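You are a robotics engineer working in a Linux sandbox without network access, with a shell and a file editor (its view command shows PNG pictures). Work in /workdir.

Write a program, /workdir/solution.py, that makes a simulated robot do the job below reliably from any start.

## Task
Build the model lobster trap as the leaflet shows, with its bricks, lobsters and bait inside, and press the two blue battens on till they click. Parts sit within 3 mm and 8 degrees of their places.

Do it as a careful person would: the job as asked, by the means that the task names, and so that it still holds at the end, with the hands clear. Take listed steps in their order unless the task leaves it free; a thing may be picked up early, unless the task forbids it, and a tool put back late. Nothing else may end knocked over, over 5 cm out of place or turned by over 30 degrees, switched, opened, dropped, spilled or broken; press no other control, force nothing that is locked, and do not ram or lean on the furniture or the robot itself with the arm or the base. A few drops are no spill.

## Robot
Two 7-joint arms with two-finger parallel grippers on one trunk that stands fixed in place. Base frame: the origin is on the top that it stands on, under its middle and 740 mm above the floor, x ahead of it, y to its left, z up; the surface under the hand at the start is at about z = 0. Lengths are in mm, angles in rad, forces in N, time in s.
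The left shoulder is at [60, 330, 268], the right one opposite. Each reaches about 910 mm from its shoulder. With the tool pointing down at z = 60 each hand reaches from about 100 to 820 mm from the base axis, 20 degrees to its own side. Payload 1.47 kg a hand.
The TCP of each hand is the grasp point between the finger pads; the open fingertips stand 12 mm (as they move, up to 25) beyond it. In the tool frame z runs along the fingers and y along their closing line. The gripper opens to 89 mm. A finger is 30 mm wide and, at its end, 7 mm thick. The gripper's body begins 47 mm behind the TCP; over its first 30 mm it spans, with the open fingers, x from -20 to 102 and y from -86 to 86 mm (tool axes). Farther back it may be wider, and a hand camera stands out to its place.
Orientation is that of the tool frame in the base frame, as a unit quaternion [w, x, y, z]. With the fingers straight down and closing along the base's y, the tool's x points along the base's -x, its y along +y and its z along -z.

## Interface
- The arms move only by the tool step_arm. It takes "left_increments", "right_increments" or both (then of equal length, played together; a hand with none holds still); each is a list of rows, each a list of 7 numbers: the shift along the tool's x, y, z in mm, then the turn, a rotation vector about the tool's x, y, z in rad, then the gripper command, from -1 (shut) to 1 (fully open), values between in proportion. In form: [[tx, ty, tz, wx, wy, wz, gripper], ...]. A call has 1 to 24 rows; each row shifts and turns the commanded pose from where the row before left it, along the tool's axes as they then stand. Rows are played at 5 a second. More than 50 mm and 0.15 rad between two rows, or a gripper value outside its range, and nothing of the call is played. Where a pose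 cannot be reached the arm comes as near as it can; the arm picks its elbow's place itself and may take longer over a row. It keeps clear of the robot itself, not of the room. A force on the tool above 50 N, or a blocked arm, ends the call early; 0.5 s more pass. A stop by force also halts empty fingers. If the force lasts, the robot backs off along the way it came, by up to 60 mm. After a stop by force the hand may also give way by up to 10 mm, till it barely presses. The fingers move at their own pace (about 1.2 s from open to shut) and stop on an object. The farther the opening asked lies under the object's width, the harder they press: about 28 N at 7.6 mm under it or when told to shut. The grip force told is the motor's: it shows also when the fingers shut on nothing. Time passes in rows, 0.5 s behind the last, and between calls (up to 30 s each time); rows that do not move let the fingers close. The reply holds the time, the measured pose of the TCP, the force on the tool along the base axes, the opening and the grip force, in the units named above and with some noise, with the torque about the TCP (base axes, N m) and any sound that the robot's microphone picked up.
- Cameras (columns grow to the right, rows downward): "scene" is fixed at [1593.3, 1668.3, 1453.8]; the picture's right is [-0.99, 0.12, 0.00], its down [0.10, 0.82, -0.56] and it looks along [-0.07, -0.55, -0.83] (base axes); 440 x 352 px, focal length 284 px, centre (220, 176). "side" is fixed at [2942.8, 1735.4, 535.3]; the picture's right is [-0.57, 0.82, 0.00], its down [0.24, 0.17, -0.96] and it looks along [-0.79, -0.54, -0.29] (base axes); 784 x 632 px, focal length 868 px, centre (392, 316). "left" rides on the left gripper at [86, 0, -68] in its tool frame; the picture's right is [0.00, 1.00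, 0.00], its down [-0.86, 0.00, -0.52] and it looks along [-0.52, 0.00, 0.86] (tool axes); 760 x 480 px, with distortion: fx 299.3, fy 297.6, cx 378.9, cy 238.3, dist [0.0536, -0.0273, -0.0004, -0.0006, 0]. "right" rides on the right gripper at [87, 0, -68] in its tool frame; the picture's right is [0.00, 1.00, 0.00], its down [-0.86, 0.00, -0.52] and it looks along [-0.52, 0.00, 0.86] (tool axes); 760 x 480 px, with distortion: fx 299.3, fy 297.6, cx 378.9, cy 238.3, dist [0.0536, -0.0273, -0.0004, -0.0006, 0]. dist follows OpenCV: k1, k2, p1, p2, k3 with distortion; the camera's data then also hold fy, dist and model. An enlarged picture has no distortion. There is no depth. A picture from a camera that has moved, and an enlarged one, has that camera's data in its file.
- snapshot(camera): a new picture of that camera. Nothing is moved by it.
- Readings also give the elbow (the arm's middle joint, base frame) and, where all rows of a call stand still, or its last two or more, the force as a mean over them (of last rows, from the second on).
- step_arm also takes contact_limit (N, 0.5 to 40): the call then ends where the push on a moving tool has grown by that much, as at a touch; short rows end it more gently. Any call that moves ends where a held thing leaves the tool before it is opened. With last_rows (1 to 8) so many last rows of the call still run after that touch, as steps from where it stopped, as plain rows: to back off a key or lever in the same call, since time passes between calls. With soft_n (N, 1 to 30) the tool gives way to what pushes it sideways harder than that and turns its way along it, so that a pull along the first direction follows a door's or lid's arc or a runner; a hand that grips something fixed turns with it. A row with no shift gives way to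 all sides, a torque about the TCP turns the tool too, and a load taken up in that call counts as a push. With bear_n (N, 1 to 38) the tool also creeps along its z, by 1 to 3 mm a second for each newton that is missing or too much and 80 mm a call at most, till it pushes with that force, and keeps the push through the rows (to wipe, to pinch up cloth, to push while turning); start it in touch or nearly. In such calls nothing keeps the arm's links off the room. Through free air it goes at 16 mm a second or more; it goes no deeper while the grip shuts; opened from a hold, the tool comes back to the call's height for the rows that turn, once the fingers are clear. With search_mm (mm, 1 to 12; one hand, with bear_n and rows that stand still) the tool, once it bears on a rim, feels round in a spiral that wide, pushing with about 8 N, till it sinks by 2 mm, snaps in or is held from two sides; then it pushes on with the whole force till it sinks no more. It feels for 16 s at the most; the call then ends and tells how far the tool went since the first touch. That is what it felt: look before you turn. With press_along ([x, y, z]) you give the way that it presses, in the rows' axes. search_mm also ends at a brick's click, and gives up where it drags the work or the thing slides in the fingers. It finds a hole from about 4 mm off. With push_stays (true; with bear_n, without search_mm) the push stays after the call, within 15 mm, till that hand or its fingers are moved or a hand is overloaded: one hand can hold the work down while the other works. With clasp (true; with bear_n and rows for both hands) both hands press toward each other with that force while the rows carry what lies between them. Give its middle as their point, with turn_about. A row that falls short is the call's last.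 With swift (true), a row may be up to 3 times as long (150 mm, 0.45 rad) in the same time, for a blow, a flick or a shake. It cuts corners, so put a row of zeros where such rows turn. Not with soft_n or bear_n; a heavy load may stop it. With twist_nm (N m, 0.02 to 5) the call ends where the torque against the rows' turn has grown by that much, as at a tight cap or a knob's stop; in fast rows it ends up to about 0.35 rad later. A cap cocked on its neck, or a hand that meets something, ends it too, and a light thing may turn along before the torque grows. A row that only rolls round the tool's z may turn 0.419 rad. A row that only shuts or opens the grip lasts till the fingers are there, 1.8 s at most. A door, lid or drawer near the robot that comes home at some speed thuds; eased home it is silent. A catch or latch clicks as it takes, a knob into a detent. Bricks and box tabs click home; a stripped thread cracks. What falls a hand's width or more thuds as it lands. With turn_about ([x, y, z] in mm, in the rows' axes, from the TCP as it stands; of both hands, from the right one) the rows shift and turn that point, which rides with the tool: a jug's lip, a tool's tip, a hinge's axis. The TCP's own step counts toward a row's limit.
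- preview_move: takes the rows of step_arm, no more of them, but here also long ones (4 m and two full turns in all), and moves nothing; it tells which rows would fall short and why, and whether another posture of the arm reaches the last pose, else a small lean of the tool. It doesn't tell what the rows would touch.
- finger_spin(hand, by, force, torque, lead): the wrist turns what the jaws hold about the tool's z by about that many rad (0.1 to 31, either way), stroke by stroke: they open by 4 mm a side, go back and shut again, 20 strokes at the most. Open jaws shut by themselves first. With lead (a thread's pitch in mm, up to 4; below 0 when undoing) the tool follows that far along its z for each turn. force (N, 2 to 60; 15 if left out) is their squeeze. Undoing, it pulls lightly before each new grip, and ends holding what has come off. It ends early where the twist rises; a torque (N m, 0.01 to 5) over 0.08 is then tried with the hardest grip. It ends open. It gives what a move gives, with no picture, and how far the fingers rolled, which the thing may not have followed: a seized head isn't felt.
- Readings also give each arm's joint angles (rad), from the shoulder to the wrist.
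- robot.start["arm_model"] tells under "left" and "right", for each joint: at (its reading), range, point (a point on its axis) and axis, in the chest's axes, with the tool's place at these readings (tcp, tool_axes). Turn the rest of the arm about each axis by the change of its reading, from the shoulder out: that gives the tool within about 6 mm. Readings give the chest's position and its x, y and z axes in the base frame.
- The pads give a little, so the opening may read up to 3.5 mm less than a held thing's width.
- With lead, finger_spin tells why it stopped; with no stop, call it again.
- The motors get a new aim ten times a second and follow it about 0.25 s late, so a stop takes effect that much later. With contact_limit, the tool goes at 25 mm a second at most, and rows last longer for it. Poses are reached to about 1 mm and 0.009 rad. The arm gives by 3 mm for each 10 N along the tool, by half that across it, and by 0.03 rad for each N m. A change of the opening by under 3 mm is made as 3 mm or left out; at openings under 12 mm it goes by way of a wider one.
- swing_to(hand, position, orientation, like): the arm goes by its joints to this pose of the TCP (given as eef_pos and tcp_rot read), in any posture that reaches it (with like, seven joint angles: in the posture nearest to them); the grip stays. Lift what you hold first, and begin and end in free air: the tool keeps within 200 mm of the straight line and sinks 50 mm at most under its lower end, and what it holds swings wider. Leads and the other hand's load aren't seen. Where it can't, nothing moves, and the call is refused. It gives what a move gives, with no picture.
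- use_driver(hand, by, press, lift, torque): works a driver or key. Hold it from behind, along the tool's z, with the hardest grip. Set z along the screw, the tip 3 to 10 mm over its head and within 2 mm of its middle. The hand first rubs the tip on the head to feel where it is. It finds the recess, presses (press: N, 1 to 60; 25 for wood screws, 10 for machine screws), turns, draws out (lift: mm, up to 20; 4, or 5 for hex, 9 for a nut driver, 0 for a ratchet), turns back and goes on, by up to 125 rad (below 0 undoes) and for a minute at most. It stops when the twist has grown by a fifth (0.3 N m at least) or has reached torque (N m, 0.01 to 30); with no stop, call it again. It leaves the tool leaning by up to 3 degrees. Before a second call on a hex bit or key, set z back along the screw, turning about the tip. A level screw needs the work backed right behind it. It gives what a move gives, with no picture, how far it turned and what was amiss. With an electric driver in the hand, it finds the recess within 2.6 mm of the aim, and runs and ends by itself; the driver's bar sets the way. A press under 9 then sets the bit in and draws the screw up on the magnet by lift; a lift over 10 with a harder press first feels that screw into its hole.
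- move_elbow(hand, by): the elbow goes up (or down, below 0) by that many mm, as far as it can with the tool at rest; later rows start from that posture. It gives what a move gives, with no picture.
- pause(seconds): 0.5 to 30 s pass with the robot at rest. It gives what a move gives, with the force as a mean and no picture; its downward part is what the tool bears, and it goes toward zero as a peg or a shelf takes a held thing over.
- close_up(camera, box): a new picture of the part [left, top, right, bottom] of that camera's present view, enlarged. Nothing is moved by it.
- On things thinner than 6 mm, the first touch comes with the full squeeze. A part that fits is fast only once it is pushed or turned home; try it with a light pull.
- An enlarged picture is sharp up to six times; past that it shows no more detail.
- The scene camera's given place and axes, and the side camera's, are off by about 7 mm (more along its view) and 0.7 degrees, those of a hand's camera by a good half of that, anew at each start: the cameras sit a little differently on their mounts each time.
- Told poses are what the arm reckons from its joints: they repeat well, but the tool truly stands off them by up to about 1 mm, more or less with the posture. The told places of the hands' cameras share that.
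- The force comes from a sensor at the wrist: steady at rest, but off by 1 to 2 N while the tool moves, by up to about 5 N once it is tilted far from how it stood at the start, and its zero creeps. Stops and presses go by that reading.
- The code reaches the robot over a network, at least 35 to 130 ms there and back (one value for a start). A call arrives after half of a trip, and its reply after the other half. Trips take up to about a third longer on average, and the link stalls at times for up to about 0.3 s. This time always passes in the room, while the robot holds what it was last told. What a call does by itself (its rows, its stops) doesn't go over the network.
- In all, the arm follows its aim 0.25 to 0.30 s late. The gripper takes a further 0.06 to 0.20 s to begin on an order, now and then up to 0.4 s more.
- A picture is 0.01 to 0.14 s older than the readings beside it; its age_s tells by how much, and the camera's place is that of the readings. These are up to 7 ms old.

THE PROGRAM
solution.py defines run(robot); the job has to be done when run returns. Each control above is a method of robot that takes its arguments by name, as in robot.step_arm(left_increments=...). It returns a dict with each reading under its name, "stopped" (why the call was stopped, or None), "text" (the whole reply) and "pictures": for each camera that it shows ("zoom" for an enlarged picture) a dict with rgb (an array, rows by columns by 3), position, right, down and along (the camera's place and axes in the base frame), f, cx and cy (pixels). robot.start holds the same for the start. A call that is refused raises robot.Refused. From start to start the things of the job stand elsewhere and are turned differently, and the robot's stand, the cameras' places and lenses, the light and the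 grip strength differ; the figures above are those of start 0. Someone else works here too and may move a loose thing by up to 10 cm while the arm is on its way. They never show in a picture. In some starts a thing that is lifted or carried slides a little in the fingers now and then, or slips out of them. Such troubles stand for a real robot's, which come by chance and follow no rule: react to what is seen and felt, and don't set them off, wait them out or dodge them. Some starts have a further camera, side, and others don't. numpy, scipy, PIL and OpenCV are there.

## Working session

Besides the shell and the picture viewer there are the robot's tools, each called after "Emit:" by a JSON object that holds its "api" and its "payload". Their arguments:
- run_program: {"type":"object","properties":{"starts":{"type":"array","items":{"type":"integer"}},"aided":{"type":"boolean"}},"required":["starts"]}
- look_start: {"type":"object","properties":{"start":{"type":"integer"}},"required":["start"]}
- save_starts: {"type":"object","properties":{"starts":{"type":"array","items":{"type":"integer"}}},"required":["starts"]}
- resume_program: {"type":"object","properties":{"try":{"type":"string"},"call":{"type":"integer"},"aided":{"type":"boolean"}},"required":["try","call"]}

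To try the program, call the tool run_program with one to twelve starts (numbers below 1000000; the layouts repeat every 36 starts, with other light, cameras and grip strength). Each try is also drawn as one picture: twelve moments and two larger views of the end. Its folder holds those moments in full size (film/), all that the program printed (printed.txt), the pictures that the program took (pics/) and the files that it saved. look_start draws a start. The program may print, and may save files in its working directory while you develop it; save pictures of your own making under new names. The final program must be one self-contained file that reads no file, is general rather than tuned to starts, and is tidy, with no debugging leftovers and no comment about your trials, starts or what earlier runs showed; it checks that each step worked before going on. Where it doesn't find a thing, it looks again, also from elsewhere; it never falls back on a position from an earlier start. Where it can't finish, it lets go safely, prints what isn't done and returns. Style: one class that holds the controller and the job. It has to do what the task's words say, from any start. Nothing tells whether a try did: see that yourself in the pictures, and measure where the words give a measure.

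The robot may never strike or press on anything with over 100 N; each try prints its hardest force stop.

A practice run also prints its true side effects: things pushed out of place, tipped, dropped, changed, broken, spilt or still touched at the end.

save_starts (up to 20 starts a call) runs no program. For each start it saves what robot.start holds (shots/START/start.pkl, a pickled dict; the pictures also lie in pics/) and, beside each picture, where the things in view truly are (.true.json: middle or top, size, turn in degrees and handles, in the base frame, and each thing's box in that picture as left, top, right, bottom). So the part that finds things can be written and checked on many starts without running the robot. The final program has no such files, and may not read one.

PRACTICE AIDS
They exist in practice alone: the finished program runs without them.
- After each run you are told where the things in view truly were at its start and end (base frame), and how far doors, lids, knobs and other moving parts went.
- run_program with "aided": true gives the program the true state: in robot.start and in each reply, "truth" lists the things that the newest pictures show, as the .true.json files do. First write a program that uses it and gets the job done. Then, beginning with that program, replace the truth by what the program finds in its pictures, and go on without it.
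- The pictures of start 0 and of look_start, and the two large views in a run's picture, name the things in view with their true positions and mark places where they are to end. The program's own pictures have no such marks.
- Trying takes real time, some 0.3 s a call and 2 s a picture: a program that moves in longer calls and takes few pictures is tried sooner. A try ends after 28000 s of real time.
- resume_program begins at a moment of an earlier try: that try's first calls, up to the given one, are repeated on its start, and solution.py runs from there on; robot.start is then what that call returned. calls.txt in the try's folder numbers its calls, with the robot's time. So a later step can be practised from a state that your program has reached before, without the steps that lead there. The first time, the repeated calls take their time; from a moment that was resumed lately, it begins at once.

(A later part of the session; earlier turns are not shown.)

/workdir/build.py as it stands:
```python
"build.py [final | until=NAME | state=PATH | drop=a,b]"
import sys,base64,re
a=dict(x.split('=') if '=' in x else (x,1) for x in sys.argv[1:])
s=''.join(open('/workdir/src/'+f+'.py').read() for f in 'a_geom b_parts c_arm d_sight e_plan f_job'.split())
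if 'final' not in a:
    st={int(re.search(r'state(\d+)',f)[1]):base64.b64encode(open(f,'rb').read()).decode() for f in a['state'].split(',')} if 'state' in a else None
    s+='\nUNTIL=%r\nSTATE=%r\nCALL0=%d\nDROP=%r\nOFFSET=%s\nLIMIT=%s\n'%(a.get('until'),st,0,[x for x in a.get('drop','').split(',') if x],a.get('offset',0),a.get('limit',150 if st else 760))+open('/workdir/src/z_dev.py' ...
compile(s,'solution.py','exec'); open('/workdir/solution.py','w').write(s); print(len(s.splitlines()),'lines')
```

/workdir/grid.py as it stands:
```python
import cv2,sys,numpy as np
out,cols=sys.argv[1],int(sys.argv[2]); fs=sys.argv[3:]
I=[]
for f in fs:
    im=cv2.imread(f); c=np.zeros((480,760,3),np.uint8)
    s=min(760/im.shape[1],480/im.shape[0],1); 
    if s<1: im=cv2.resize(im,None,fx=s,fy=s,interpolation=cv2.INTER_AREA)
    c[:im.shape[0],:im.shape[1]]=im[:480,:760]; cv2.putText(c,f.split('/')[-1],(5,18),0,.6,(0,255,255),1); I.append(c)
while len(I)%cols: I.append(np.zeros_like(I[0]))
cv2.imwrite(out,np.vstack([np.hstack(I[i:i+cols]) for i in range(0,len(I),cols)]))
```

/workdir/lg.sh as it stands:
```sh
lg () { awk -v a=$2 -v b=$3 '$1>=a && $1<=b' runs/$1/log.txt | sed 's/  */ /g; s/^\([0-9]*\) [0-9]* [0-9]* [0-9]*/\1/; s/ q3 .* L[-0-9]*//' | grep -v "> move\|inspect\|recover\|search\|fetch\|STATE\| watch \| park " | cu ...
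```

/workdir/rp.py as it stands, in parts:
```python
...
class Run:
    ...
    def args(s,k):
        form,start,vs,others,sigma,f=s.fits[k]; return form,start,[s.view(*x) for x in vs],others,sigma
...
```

```bash
cd /workdir && . ./lg.sh; lg 034_start219 450 470 420; echo; lg 034_start225 122 134 380; echo; lg 034_start239 50 62 250
```

```text
450 > step l 12 [444.5 -17.8 358.3] e [-0.7 0.2 -0.1] F [0.9 0.3 0.8] g 34.7 
450 swing left [-20. 790. 490.]
451 > swin l 0 [-21.2 789.5 490.2] e [ 584.8 -560.3 -479.7] F [-0.6 0.2 0.6] g 34.7 
452 > step r 19 [151.7 178.1 159.7] e [-1.2 0.5 -1.6] F [-0.6 -0.6 -0.5] g 26.5 
454 #215 batten [151] sh 0.93 ti 0.99 n 256 d [ 0.8 0.65 -0. ] deg [ 0.02 0. -0.08]
455 > step r 20 8 [152.4 180.6 64.8] e [-0. -1. -0.5] F [-0.8 -0.1 -0.4] g 26.5 
456 #216 batten [152] sh 0.00 ti 0.00 n 198 d [ 0. 0. -0.] deg [0. 0. 0.]
456 SETBACK the batten isn't where it was
457 > step l 2 [-19.8 790. 490. ] e [0. 0. 0.] F [-0.6 0.3 0.9] g 34.7 
458 > step r 20 8 [144.3 188.5 164.2] e [ 0.2 0.3 -0. ] F [-0.7 -0.5 -1. ] g 26.5 
459 > step r 2 [144.3 188.7 166.4] e [0.4 0.1 0.1] F [-0.5 -0.3 -0.7] g 26.5 
459 review [155.52 175.94 24.85]
460 > step r 24 [ 378.2 -519.9 380.8] e [-0.1 1.8 -0.8] F [-0.8 -0.1 -0.8] g 26.5 
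462 > step l 24 [172.8 357.8 306.6] e [ 43.3 -128.2 -43.1] F [-0.6 0.3 0.6] g 88.7 stops so far: 1 | stopped in row 21 (left hand): the arm was blocked (arm near the robot's body); the commanded pose is now the measured one
463 > step r 6 [ 378.2 -520. 380.8] e [ 0. 1.8 -0.8] F [-0.9 0. -1. ] g 26.5 stops so far: 1
465 > step l 8 [173. 358. 347.3] e [ 0.3 0.2 -0.6] F [-0.7 0.5 0.7] g 88.7 stops so far: 1
465 swing left [227.58 115.47 344.37] 0.0
466 > swin l 0 [227.3 114.8 344.2] e [-224.7 107. -12.9] F [-0.4 0.3 0.6] g 88.7 stops so far: 1
467 > step l 8 [227.5 115.5 257.1] e [-0.1 0. 0.2] F [0. 0.5 0.9] g 88.7 stops so far: 1
469 > step l 21 [ 67.1 144.1 257.7] e [-0. 0.3 -0.4] F [0.5 0.5 0.6] g 88.7 stops so far: 1

123 #60 brick [44] sh 0.95 ti 1.00 n 98 d [0.35 0.61 0.06] deg [-0. 0.01 0.08]
124 > step l 21 8 [544.8 369.8 65.5] e [-1. -0. -0.7] F [-0.4 -0.4 0.1] g 65.7 
125 #61 brick [45] sh 0.95 ti 1.00 n 98 d [0.1 0.2 0. ] deg [-0. 0.03 -0.06]
126 > step l 2 8 [546.4 370.2 58.7] e [ 0.5 -0.1 0.1] F [-0.4 -0.3 0.4] g 65.7 
127 > step l 3 8 [545.3 369.3 47.8] e [-0.6 0.7 0.4] F [-0.5 -0.6 0.3] g 65.7 
128 > step l 1 [545.6 370.3 47.8] e [-0.3 -0.3 0.4] F [-0.6 -0.4 0.3] g 56.0 
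129 > step l 12 [545.4 370. 93.7] e [-0.4 0. 76.6] F [-0.3 -0.3 0.2] g 36.8 stopped in row 7 (left hand): the held thing left the tool; the commanded pose is now the measured one
129 SETBACK the hand was stopped while it rose
130 > step r 2 [ 642.7 -136.4 165.3] e [-0.1 -0.1 0. ] F [0.4 0.3 1.1] g 88.8 
130 SETBACK the brick slipped out of the fingers
131 > step l 9 [545.4 370.1 163.8] e [ 0. -0. 0.5] F [-0.5 -0.5 0.3] g 0.0 
132 > step r 2 [ 642.7 -136.4 165.3] e [0. 0. 0.] F [0.4 0.3 1.2] g 88.8 
132 review [545.4 370.1 93.8]
133 > step l 19 [528.9 277.6 258. ] e [ 0. 0.2 -0.7] F [-0.7 -0.4 0.3] g 88.3 

50 locate #3 bead [12, 13, 14] 0.85/0.99[240. 276. 32.]
50 locate #4 bead [15, 16, 17] 0.08/0.00[ 585. -123. 32.] 0.05/0.03[591. 40. 32.]
50 locate #5 lobster [12, 13, 14] 0.77/1.00[306. 308. 21.] 0.73/1.00[384. 231. 21.]
50 locate lobster [15, 16, 17] 
50 locate #6 brick [12, 13, 14] 0.90/1.00[286. 223. 27.] 0.77/0.88[358. 128. 27.]
50 locate #7 brick [15, 16, 17] 0.15/0.00[ 778. -234. 8.] 0.14/0.00[ 748. -273. 9.] 0.13/0.00[ 792. -195. 26.]
50 locate #8 side panel [12, 13, 14] 0.24/0.70[394. 30. 52.] 0.08/0.73[459. 286. 52.] 0.04/0.98[433. 341. 52.]
50 locate #9 side panel [15, 16, 17] 0.77/0.90[ 613. -274. 51.] 0.77/0.86[ 583. -314. 51.] 0.21/0.63[513. -67. 52.]
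50 locate #10 end frame [12, 13, 14] 0.74/0.92[197. 135. 60.] 0.71/0.97[261. 71. 60.] 0.55/0.92[229. 103. 60.]
50 locate #11 end frame [15, 16, 17] 0.24/1.00[516. -54. 61.] 0.13/0.58[ 672. -189. 61.] 0.12/0.33[ 697. -161. 61.]
50 locate #12 net frame [12, 13, 14] 0.72/0.97[229. 103. 52.] 0.65/0.85[197. 135. 53.]
50 locate #13 net frame [15, 16, 17] 0.28/0.67[ 642. -302. 53.] 0.19/0.59[ 702. -158. 53.]
50 locate #14 lath [12, 13, 14] 0.31/1.00[409. 51. 30.] 0.14/0.99[404. 351. 30.] 0.14/0.87[447. 329. 30.] 0.13/0.81[476. 303. 30.] 0.10/0.99[413. 365. 30.]
50 locate #15 lath [15, 16, 17] 0.87/1.00[ 649. -228. 30.] 0.86/1.00[ 705. -156. 30.] 0.81/1.00[ 733. -119. 30.] 0.81/1.00[ 677. -192. 30.] 0.34/0.68[ 613. -280. 30.]
50 locate #16 buoy [12, 13, 14] 0.69/0.94[204. 311. 52.] 0.37/0.97[173. 116. 52.]
50 locate #17 buoy [15, 16, 17] 0.38/0.85[588. 31. 53.] 0.29/0.97[668. -65. 32.]
50 locate #18 batten [12, 13, 14] 0.94/0.99[119. 213. 25.] 0.80/0.71[155. 177. 25.] 0.41/0.63[148. 169. 12.]
50 locate #19 batten [15, 16, 17] 0.14/0.00[ 754. -191. 26.] 0.14/0.00[ 726. -228. 26.] 0.09/0.00[ 581. -237. 11.]
50 locate #20 tray [12, 13, 14] 0.92/0.97[251. 202. 9.]
50 locate #21 tray [15, 16, 17] 0.85/0.97[ 669. -201. 9.]
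50 plan right 1.3 24 34 [239.72 276.41 31.93] z [-0. -0. -1.] to [496.53 52.56 19. ] z [-0. -0. -1.] True
50 pick True
51 > step l 8 [137.4 161.1 344.2] e [-0.1 0.1 0.1] F [ 0.3 0. -0.1] g 88.8 
51 swing left [-20. 790. 490.]
52 > swin l 0 [-20.3 789.9 490.3] e [ -46.4 645. -153.2] F [ 0.4 0.1 -0.2] g 88.8 
53 > step r 24 [268.3 242.9 164.1] e [ 44. 2.2 -11.7] F [-0.3 -0.5 -0.2] g 34.0 
54 > step r 5 [239.8 276.5 152.3] e [-0. -0.1 0.1] F [-0.1 -0.2 -0.1] g 34.0 
56 > step l 2 [-20.4 790. 489.9] e [-0.4 0. 0.1] F [0.1 0. 0.1] g 88.8 
56 swing left [449.66 318.37 384.76] 0.0
57 SETBACK swing_to was refused: it found no way there; nothing moved
58 #22 bead [18] sh 0.87 ti 0.98 n 76 d [ 0.01 -0.52 0.01] deg [0. 0. 0.]
59 > step r 15 8 [239.6 276.1 79.5] e [-0.2 -0. 0.9] F [-0.2 -0.3 0. ] g 34.0 
60 #23 bead [19] sh 0.91 ti 0.96 n 80 d [ 0.47 -0.17 0.01] deg [ 0. 0. -0.]
61 > step r 2 8 [240.5 276.2 74.6] e [-0.1 -0.5 -0.2] F [-0.2 -0.1 -0.2] g 34.0 
62 > step r 9 8 [240.2 275.9 44.9] e [-0.1 -0.1 -0. ] F [-0.3 -0.2 -0.3] g 34.0 
```

```bash
cd /workdir; ls v | head -80 | tr '\n' ' '; df -h . | tail -1; du -sh runs
```

```text
a.png b.png c.png cal0.pkl cal6.pkl cases.pkl cols.pkl contacts.pkl d.png f0.txt f1.txt fall.txt m1.png m2.png mon.txt o.txt sights_023_start100.pkl sights_023_start102.pkl sights_023_start132.pkl sights_023_start133.pkl sights_023_start137.pkl sights_023_start19.pkl sights_023_start21.pkl sights_023_start26.pkl sights_023_start27.pkl sights_023_start39.pkl sights_023_start53.pkl sights_023_start59.pkl w1.pkl w2.pkl /dev/vda        252G  7.8G   74G  10% /
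5.6G	runs
```

```bash
cd /workdir; ls runs | head -8; ls runs/001*/pics | head -30
```

```text
003_start0
004_start3
005_start0
006_start0
007_start0
007_start4
008_start0
009_start0ls: cannot access 'runs/001*/pics': No such file or directory
```

```bash
cd /workdir && ls runs/003_start0 runs/004_start3 runs/005_start0 | tr '\n' ' ' | cut -c1-1500
```

```text
runs/003_start0: calls.txt film.png l1_zoom.png leaf_zoom.png printed.txt r1_zoom.png r2_zoom.png sc_zoom.png solution.py tab_zoom.png  runs/004_start3: pics  runs/005_start0: a1.pkl a1.png a2.pkl a2.png a2z0.pkl a2z0.png a2z1.pkl a2z1.png a2z2.pkl a2z2.png a2z3.pkl a2z3.png calls.txt film.png printed.txt solution.py 
```

View /workdir/runs/034_start239/film.png

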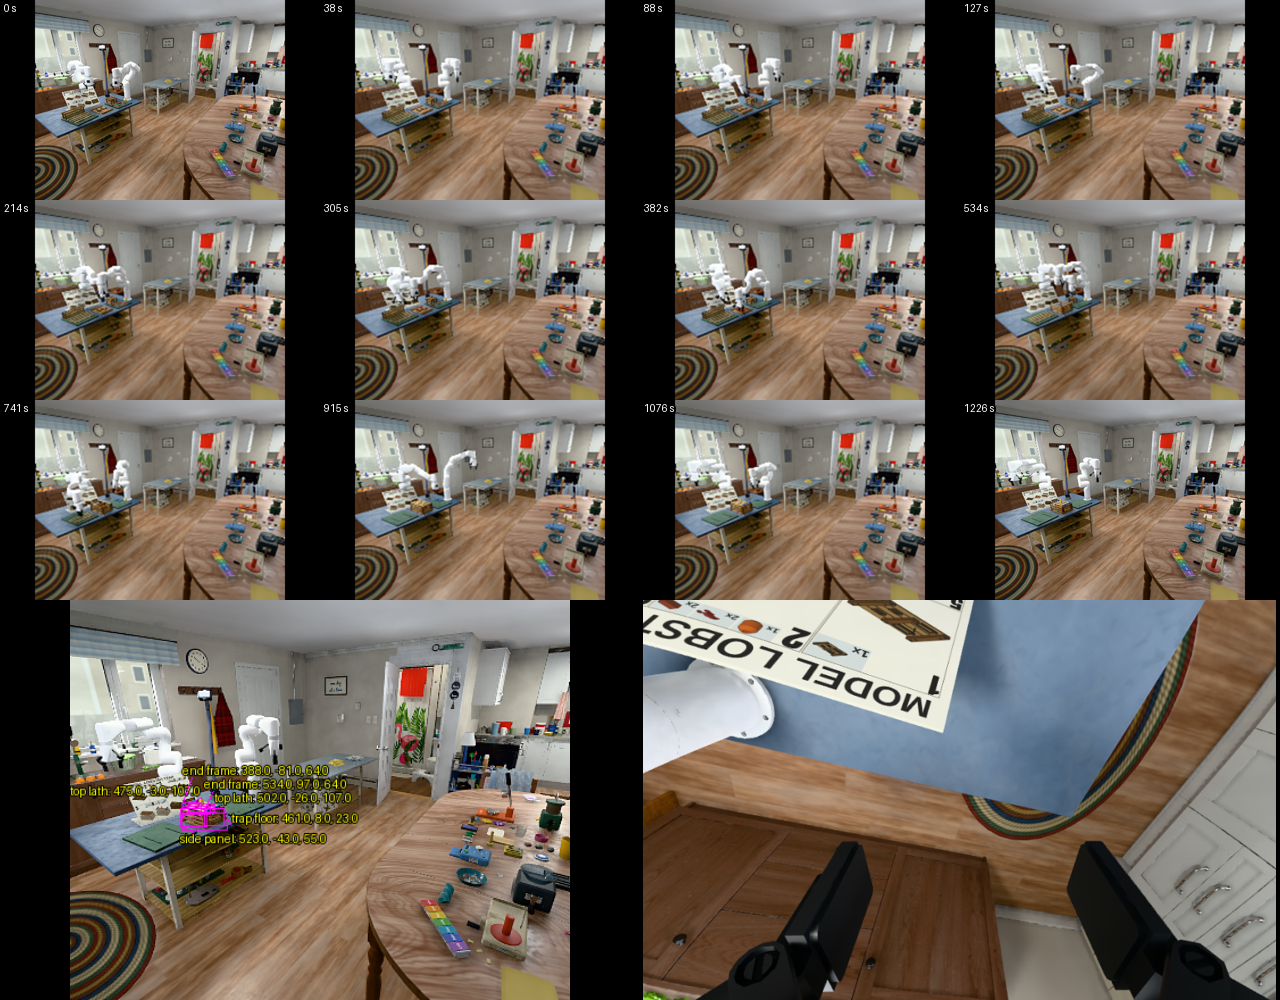

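View /workdir/runs/003_start0/leaf_zoom.png

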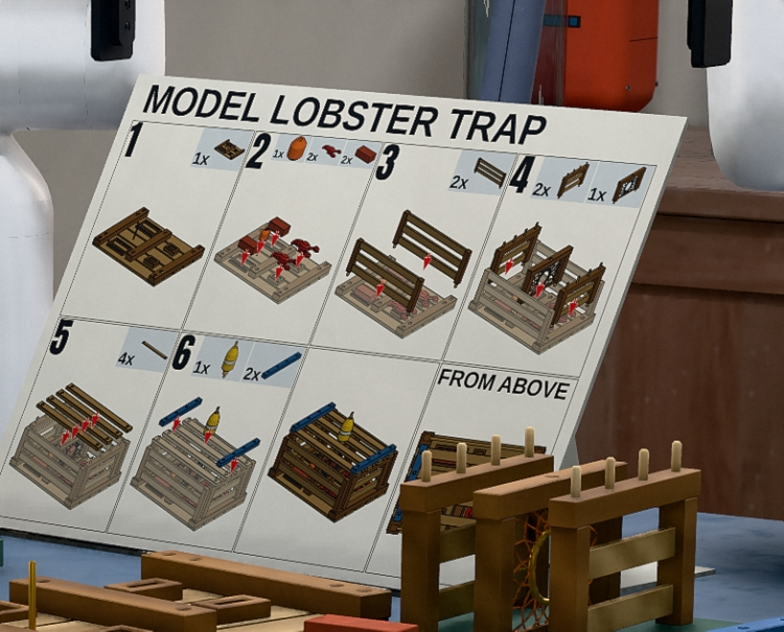

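```bash
cd /workdir && python grid.py v/a.png 2 runs/005_start0/a2z0.png runs/005_start0/a2z1.png runs/005_start0/a2z2.png runs/005_start0/a2z3.png; ls runs/034_start239/pics | tail -4
```

```text
615_zoom.json
615_zoom.png
617_zoom.json
617_zoom.png
```

View /workdir/v/a.png

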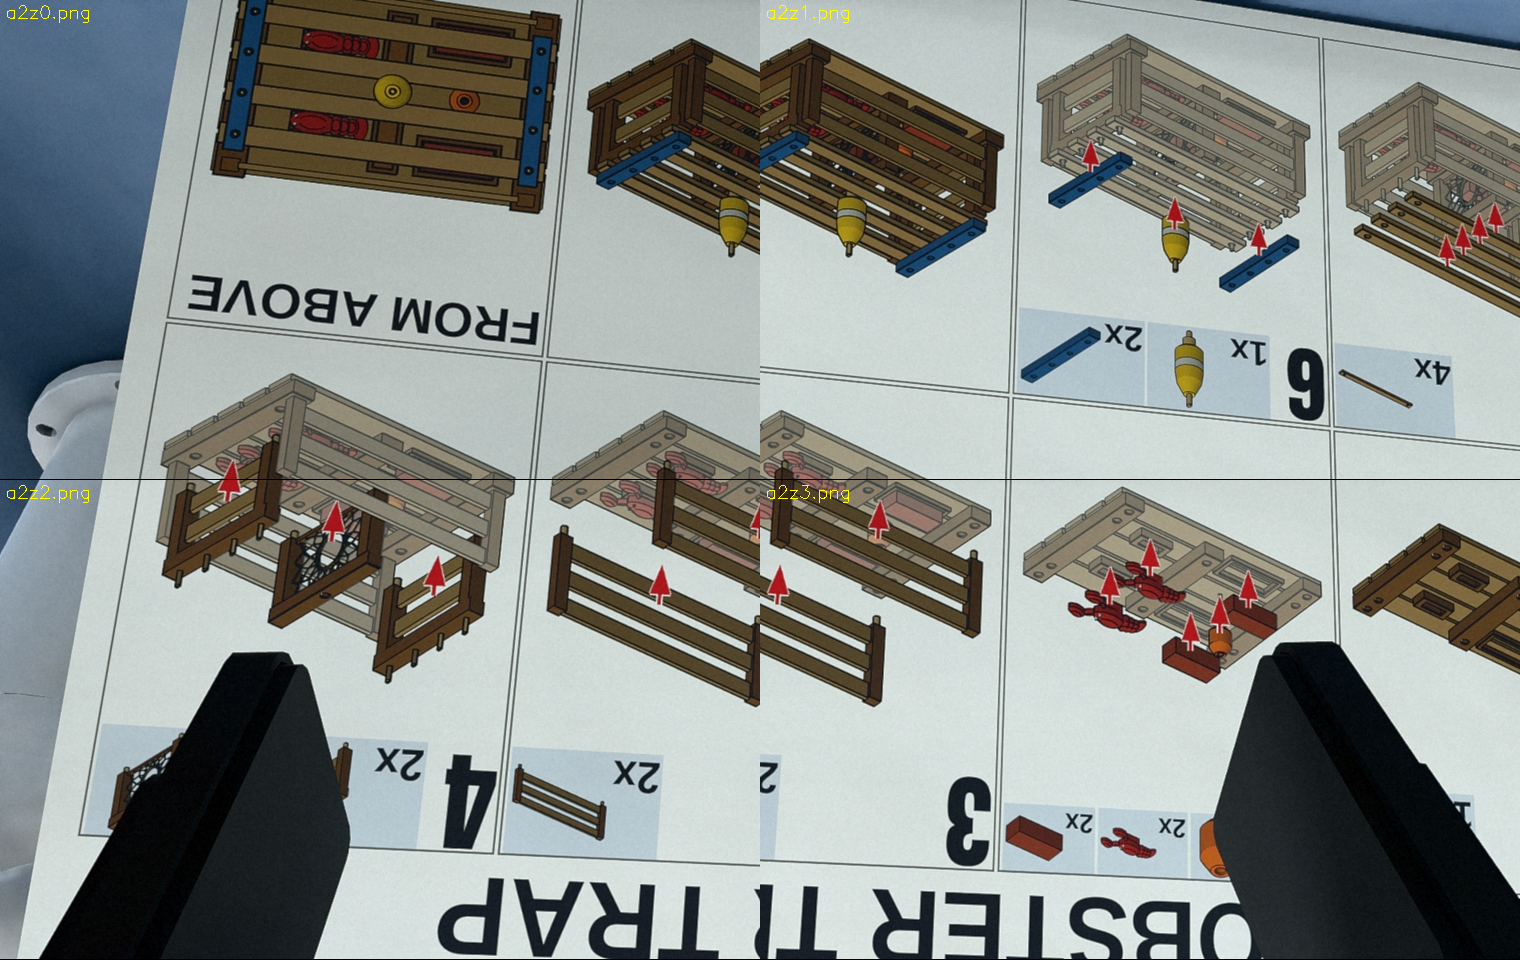

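```bash
cd /workdir && cat sub.py; python build.py final; awk 'length>120' solution.py | wc -l; awk 'length>130' solution.py | wc -l; python - <<'E'
import ast,re,collections
s=open('/workdir/solution.py').read(); t=ast.parse(s)
names=collections.Counter(n.id for n in ast.walk(t) if isinstance(n,ast.Name) and isinstance(n.ctx,ast.Load))
names.update(n.attr for n in ast.walk(t) if isinstance(n,ast.Attribute) and isinstance(n.ctx,ast.Load))
for n in ast.walk(t):
    if isinstance(n,(ast.FunctionDef,ast.ClassDef)) and not names[n.name]: print('unused def',n.name)
    if isinstance(n,ast.Call) and getattr(n.func,'id','')=='Record':
        for k in n.keywords:
            if k.arg and not names[k.arg]: print('unused field',k.arg)
    if isinstance(n,ast.FunctionDef):
        loads={m.id for m in ast.walk(n) if isinstance(m,ast.Name) and isinstance(m.ctx,ast.Load)}
        for m in ast.walk(n):
            if isinstance(m,ast.Name) and isinstance(m.ctx,ast.Store) and m.id not in loads and m.id!='_': print('unused var',n.name,m.id)
        for a in n.args.args:
            if a.arg not in loads: print('unused arg',n.name,a.arg)
for n in t.body:
    if isinstance(n,ast.Assign):
        for m in ast.walk(n.targets[0]):
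            if isinstance(m,ast.Name) and not names[m.id]: print('unused const',m.id)
print([n.name for n in ast.walk(t) if isinstance(n,ast.FunctionDef) and not ast.get_docstring(n)])
print(sorted(((n.end_lineno-n.lineno,n.name) for n in ast.walk(t) if isinstance(n,ast.FunctionDef)),reverse=True)[:8])
E
which black autopep8 yapf flake8 pyflakes ruff; python -V
```

```text
def sub(f,*pairs):
    f=f if '/' in f else '/workdir/src/'+f
    s=open(f).read()
    for a,b in pairs:
        assert s.count(a)==1,(f,s.count(a),a); s=s.replace(a,b)
    open(f,'w').write(s)
def cut(f,a,b,new):
    "replace from a up to (not including) b"
    f=f if '/' in f else '/workdir/src/'+f
    s=open(f).read(); assert s.count(a)==1,(f,s.count(a),a); i=s.index(a); j=s.index(b,i+len(a)) if b else len(s)
    open(f,'w').write(s[:i]+new+s[j:])
2420 lines
57
3
unused arg free_doubt where
unused def run
unused def __init__
unused arg standoff self
['turn', 'turn_vector', 'pose', 'invert', 'shifted', 'apply', 'twist_between', 'unit', 'box', 'circle', 'lathe', 'shape', 'thinned', 'span', 'floor_shape', 'posts', 'frame_shape', 'strip_shape', 'lobster_shape', 'buoy_shape', 'leaflet_shape', 'make_kinds', 'body_solids', 'hand_shape', 'sample', 'in_picture', 'edge_normals', 'doubled', 'grade', 'spun', 'other', 'firm_holds', 'cost_of', 'middle_of', 'clicked_home', 'run', 'moved', 'edgewise', 'by_the_end', 'ray', 'shade', 'passing', 'dropped', 'unpacked', 'misses', '__init__', 'tool', 'joints', 'gap', 'carries', 'all_but', 'fitted', 'note', 'forget', 'move_floor', 'play', 'set_fingers', 'in_trap', 'touches_trap', 'missing', 'fit_seated', 'stance', 'fit_trap', 'release', 'stand_back', 'build', 'sits', 'distance', 'approach', 'check', 'check', 'short']
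[(49, 'make_kinds'), (31, 'locate_fallen'), (29, 'watch'), (28, 'insert'), (25, 'stance'), (24, 'sightings'), (24, 'mount_errors'), (22, 'review')]
Python 3.13.15which: no black in (/usr/local/sbin:/usr/local/bin:/usr/sbin:/usr/bin:/sbin:/bin)
which: no autopep8 in (/usr/local/sbin:/usr/local/bin:/usr/sbin:/usr/bin:/sbin:/bin)
which: no yapf in (/usr/local/sbin:/usr/local/bin:/usr/sbin:/usr/bin:/sbin:/bin)
which: no flake8 in (/usr/local/sbin:/usr/local/bin:/usr/sbin:/usr/bin:/sbin:/bin)
which: no pyflakes in (/usr/local/sbin:/usr/local/bin:/usr/sbin:/usr/bin:/sbin:/bin)
which: no ruff in (/usr/local/sbin:/usr/local/bin:/usr/sbin:/usr/bin:/sbin:/bin)
```

```bash
cd /workdir && for f in src/[a-f]_*.py; do awk -v f=$(basename $f | cut -c1) 'length>120 {print f":"NR":"$0}' $f; done
```

```text
a:123:                  colours=colours, hue=colours[:1], inner=thinned(np.vstack(inner), 150), middle=corners.min(0) + size / 2,
b:47:        solids += [blob((17, s * 11.4, 3.8), (8, 2.6, 2.8), s * 0.75), blob((30.4, s * 15.8, 4.8), (11, 6, 4.6), s * -0.22)]
b:140:        kind("batten", batten, [pose((s * 115, 0, 112), yaw=across) for s in SIDES], [X, Y, Z], lying(batten, [level]), [level],
b:147:PARTS = ("bead", "lobster", "brick", "side panel", "end frame", "net frame", "lath", "buoy", "batten")  # the leaflet's order
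c:31:    solids = [solid([(a * x, b * y, z) for a in (-1, 1) for b in (-1, 1) for x, y, z in ((23, 50, -44), (39, 47, -150))]),
c:80:    return np.min([(joints - arm.range[:, 0]).min(-1), (arm.range[:, 1] - joints).min(-1), joints[..., 3] - 0.5], axis=0)
c:94:        slope = np.concatenate([np.cross(axes, tools[:, None, :3, 3] - points) / 300, np.cross(axes, along)], 2)[:, free]
d:64:        view.maps[colours] = colour_table(colours)[np.int32(value > GLARE), np.int32(hue + 0.5), np.int32(100 * saturation + 0.5)]
d:364:    return min(np.linalg.norm(apply(first @ flip, corners) - apply(second, corners), axis=1).max() for flip in sort.flips)
d:408:    """A block has much the same outline however it is rolled about its length, so a middling fit is tried at all rolls."""
d:410:    for angle in np.arange(1, 6) * np.pi / 6 if len(sort.flips) == 4 and fit.tint > 0.5 and 0.3 < fit.share < 0.8 else ():
d:444:        mirrored = any(np.allclose((rest @ flip @ invert(rest))[:3, :3], turn(Z * np.pi), atol=0.01) for flip in sort.flips)
d:486:                cv2.fillConvexPoly(shaded, cv2.convexHull(pixels.astype(np.int32)), 0.3 if body.hue == ("paper",) else 0.6)
d:506:    points = np.vstack([rng.permutation(form.corners)[:16], rng.permutation(form.edges[:, :3])[:int(form.radius / 3) + 16]])
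d:539:        along = (field[:, :count, 0] * (dy * dy - dx * dx) - 2 * field[:, :count, 1] * dx * dy) / (dx * dx + dy * dy + 1e-12)
d:540:        edge, edge_count, tint = edge + (along * facing).sum(1), edge_count + facing.sum(1), tint + field[:, count:, 2].mean(1)
d:563:    middles, axes = ranked([dropped(rng.uniform(low, high, (count, 2))) for _ in range(int(np.prod(high - low) / 3e4) + 1)], 5, 48)
d:564:    middles, axes = ranked([(middles, axes), dropped(middles[np.arange(count) % 60, :2] + rng.uniform(-4, 4, (count, 2)))], blur, 240)
d:568:        middles, axes = ranked([(middles[parents] + shifts, spun(axes[parents], turns / spread_of(form)))], 0.7 * step, 240)
d:574:    fits = [fit_pose(form, where, views, others, free_doubt(form, where, 2)) for where in starts[:int(4 + 400 / form.radius)]]
e:39:                    groups.append(Record(width=way.width, firm=way.firm, axes=axes, places=places[good], samples=samples,
e:184:        place = middle - Z * 2 - fingers[fingers[:, 2] < fingers[:, 2].min() + 4].mean(0) * (1, 1, 0) - Z * fingers[:, 2].min()
f:166:            stopped = stopped or self.call("step_arm", **{hand + "_increments": rows[first:first + 24]}, **options)["stopped"]
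f:207:        points = np.vstack([apply(sheet.pose, sheet.sort.shape.edges[::5, :3]) for sheet in self.loose("leaflet")] + [Z * 1e4])
f:216:        """For poses of an arm: how far (mm) it stays above the things, off the other arm's balls and off the leaflet."""
f:247:        """Goes to a pose by the joints, into a new posture. The arm is drawn in while it passes close by the leaflet."""
f:249:        if link_gap(arm, np.linspace(joints, postures(arm, target[None], swivel)[0][0], 12)[1:-1], self.tall()).min() < 18:
f:280:        if (2 if gaps[0] < 45 else 6) < low < MOST_SAG and gaps[1:].min() > min(gaps[0], 20) and abs(joints[2]) < MOST_SWIVEL:
f:284:        """Goes to a pose above the things. If need be the other arm makes way, and this one swings into a new posture."""
f:441:        """Looks in scenes (views, area) for the things of these names that aren't known yet. Gives the doubtful finds."""
f:471:        scenes = [(self.inspect(middle_of(tray), 230), self.area_round(middle_of(tray), 340)) for tray in self.loose("tray")]
f:486:            if fit.share > 0.5 or not self.find_floor(views, self.area_round(point, radius + 150), max(fit.share + 0.1, 0.4)):
f:489:        gone = [thing for thing in near if not (self.refind(thing, views) if thing.stray else self.refit(thing, views, 2))]
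f:510:            return not sights or grade(fit) > GONE and np.linalg.norm(apply(fit.pose - part.pose, part.sort.shape.middle)) < 4
f:532:        fit = settle(thing.sort, fit_pose(form, thing.pose, views, others, free_doubt(form, thing.pose, 3)), views, others)
f:555:        heights = relief(self.bodies(thing) + [(TRUNK, pose())], REACH.min(0) + 760, 760, CELL, 0).heights[:columns, :rows]
f:566:        places, height = REACH.min(0) + CELL * np.argwhere(self.bare_table.T), -((form.corners - form.middle) @ axes[2]).min()
f:577:        """Transfers that let a part go a little above the bare table in one of some turns; in batches, the best spots first."""
f:580:            stances = [self.stance(thing, shifted(where, Z * drop), take.groups) for where, around in spots if around >= 10]
f:601:            for firsts in self.layings(thing, take, [spin @ rest[:3, :3] for spin in spins for rest in sort.rests], drop):
f:607:            leans = [turn(axis * tilt) @ sort.rests[0][:3, :3] for axis in (X, -X, Y, -Y)[:2 if sort.shape.radius > 60 else 4]]
f:620:                            for plan in islice(transfers(sort, self.stance(thing, thing.pose, give.groups), give, HANDS), 1)]
f:646:                                if cost < AWKWARD and not any(np.allclose(tool, failed, atol=5) for failed in self.shunned)]
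f:669:            near = sorted((each for each in self.all_but(thing, *gone) if each.sort.seats and distance(each) < 90), key=distance)
f:670:            parts = self.lying_over(thing, where, gone) or [each for each in near if self.free(thing, where, among, gone + [each])]
f:673:            part = next((each for each in parts if not clicked_home(each) and self.free(each, each.pose, None, gone)), None)
f:705:        self.load = Record(hand=hand, thing=thing, pose=invert(plan.hold), gap=gap, width=plan.width, seat=None, goal=None,
f:713:        free, _ = hand_room(grounds_at(self.bodies(thing), middle), plan.width, plan.tool[:3, :3], plan.tool[:3, 3] + shifts)
f:755:            thing.pose, second.flip = self.tool(first.hand) @ load.pose, invert(first.goal) @ second.tool @ invert(second.hold)
f:804:        """Gets a part of a sort into a hand, held so that it can go into the seat; or makes a move that leads to that."""
f:846:        levers = np.array([np.c_[np.eye(3), np.cross(np.eye(3), corner).T][:2] for corner in thinned(sort.shape.corners, 12)])
f:847:        doubts = [np.trace(levers @ np.linalg.inv(known + insight(sort.shape, part, eye, screens)) @ levers.transpose(0, 2, 1),
f:869:                fit = fit_pose(sort.shape, tool @ load.pose, views, screens, held_doubt(sort, tool, load.pose, slide, aside))
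f:876:        """Fits the trap in the views of both hands. Gives the move that takes the second view to agree with the first."""
f:919:        views = [self.look(each, np.vstack([corners_of(thing, 15), corners_of(self.floor, 15)])) for each in (hand, other(hand))]
f:991:                batten.sort, batten.pose = SIDED_BATTEN, min(like_poses(KINDS["batten"], batten.pose), key=lambda p: p[2, 2])
f:1022:        """Brings both hands up; a carried part goes back over the place it came from, and down there unless it is kept."""
```

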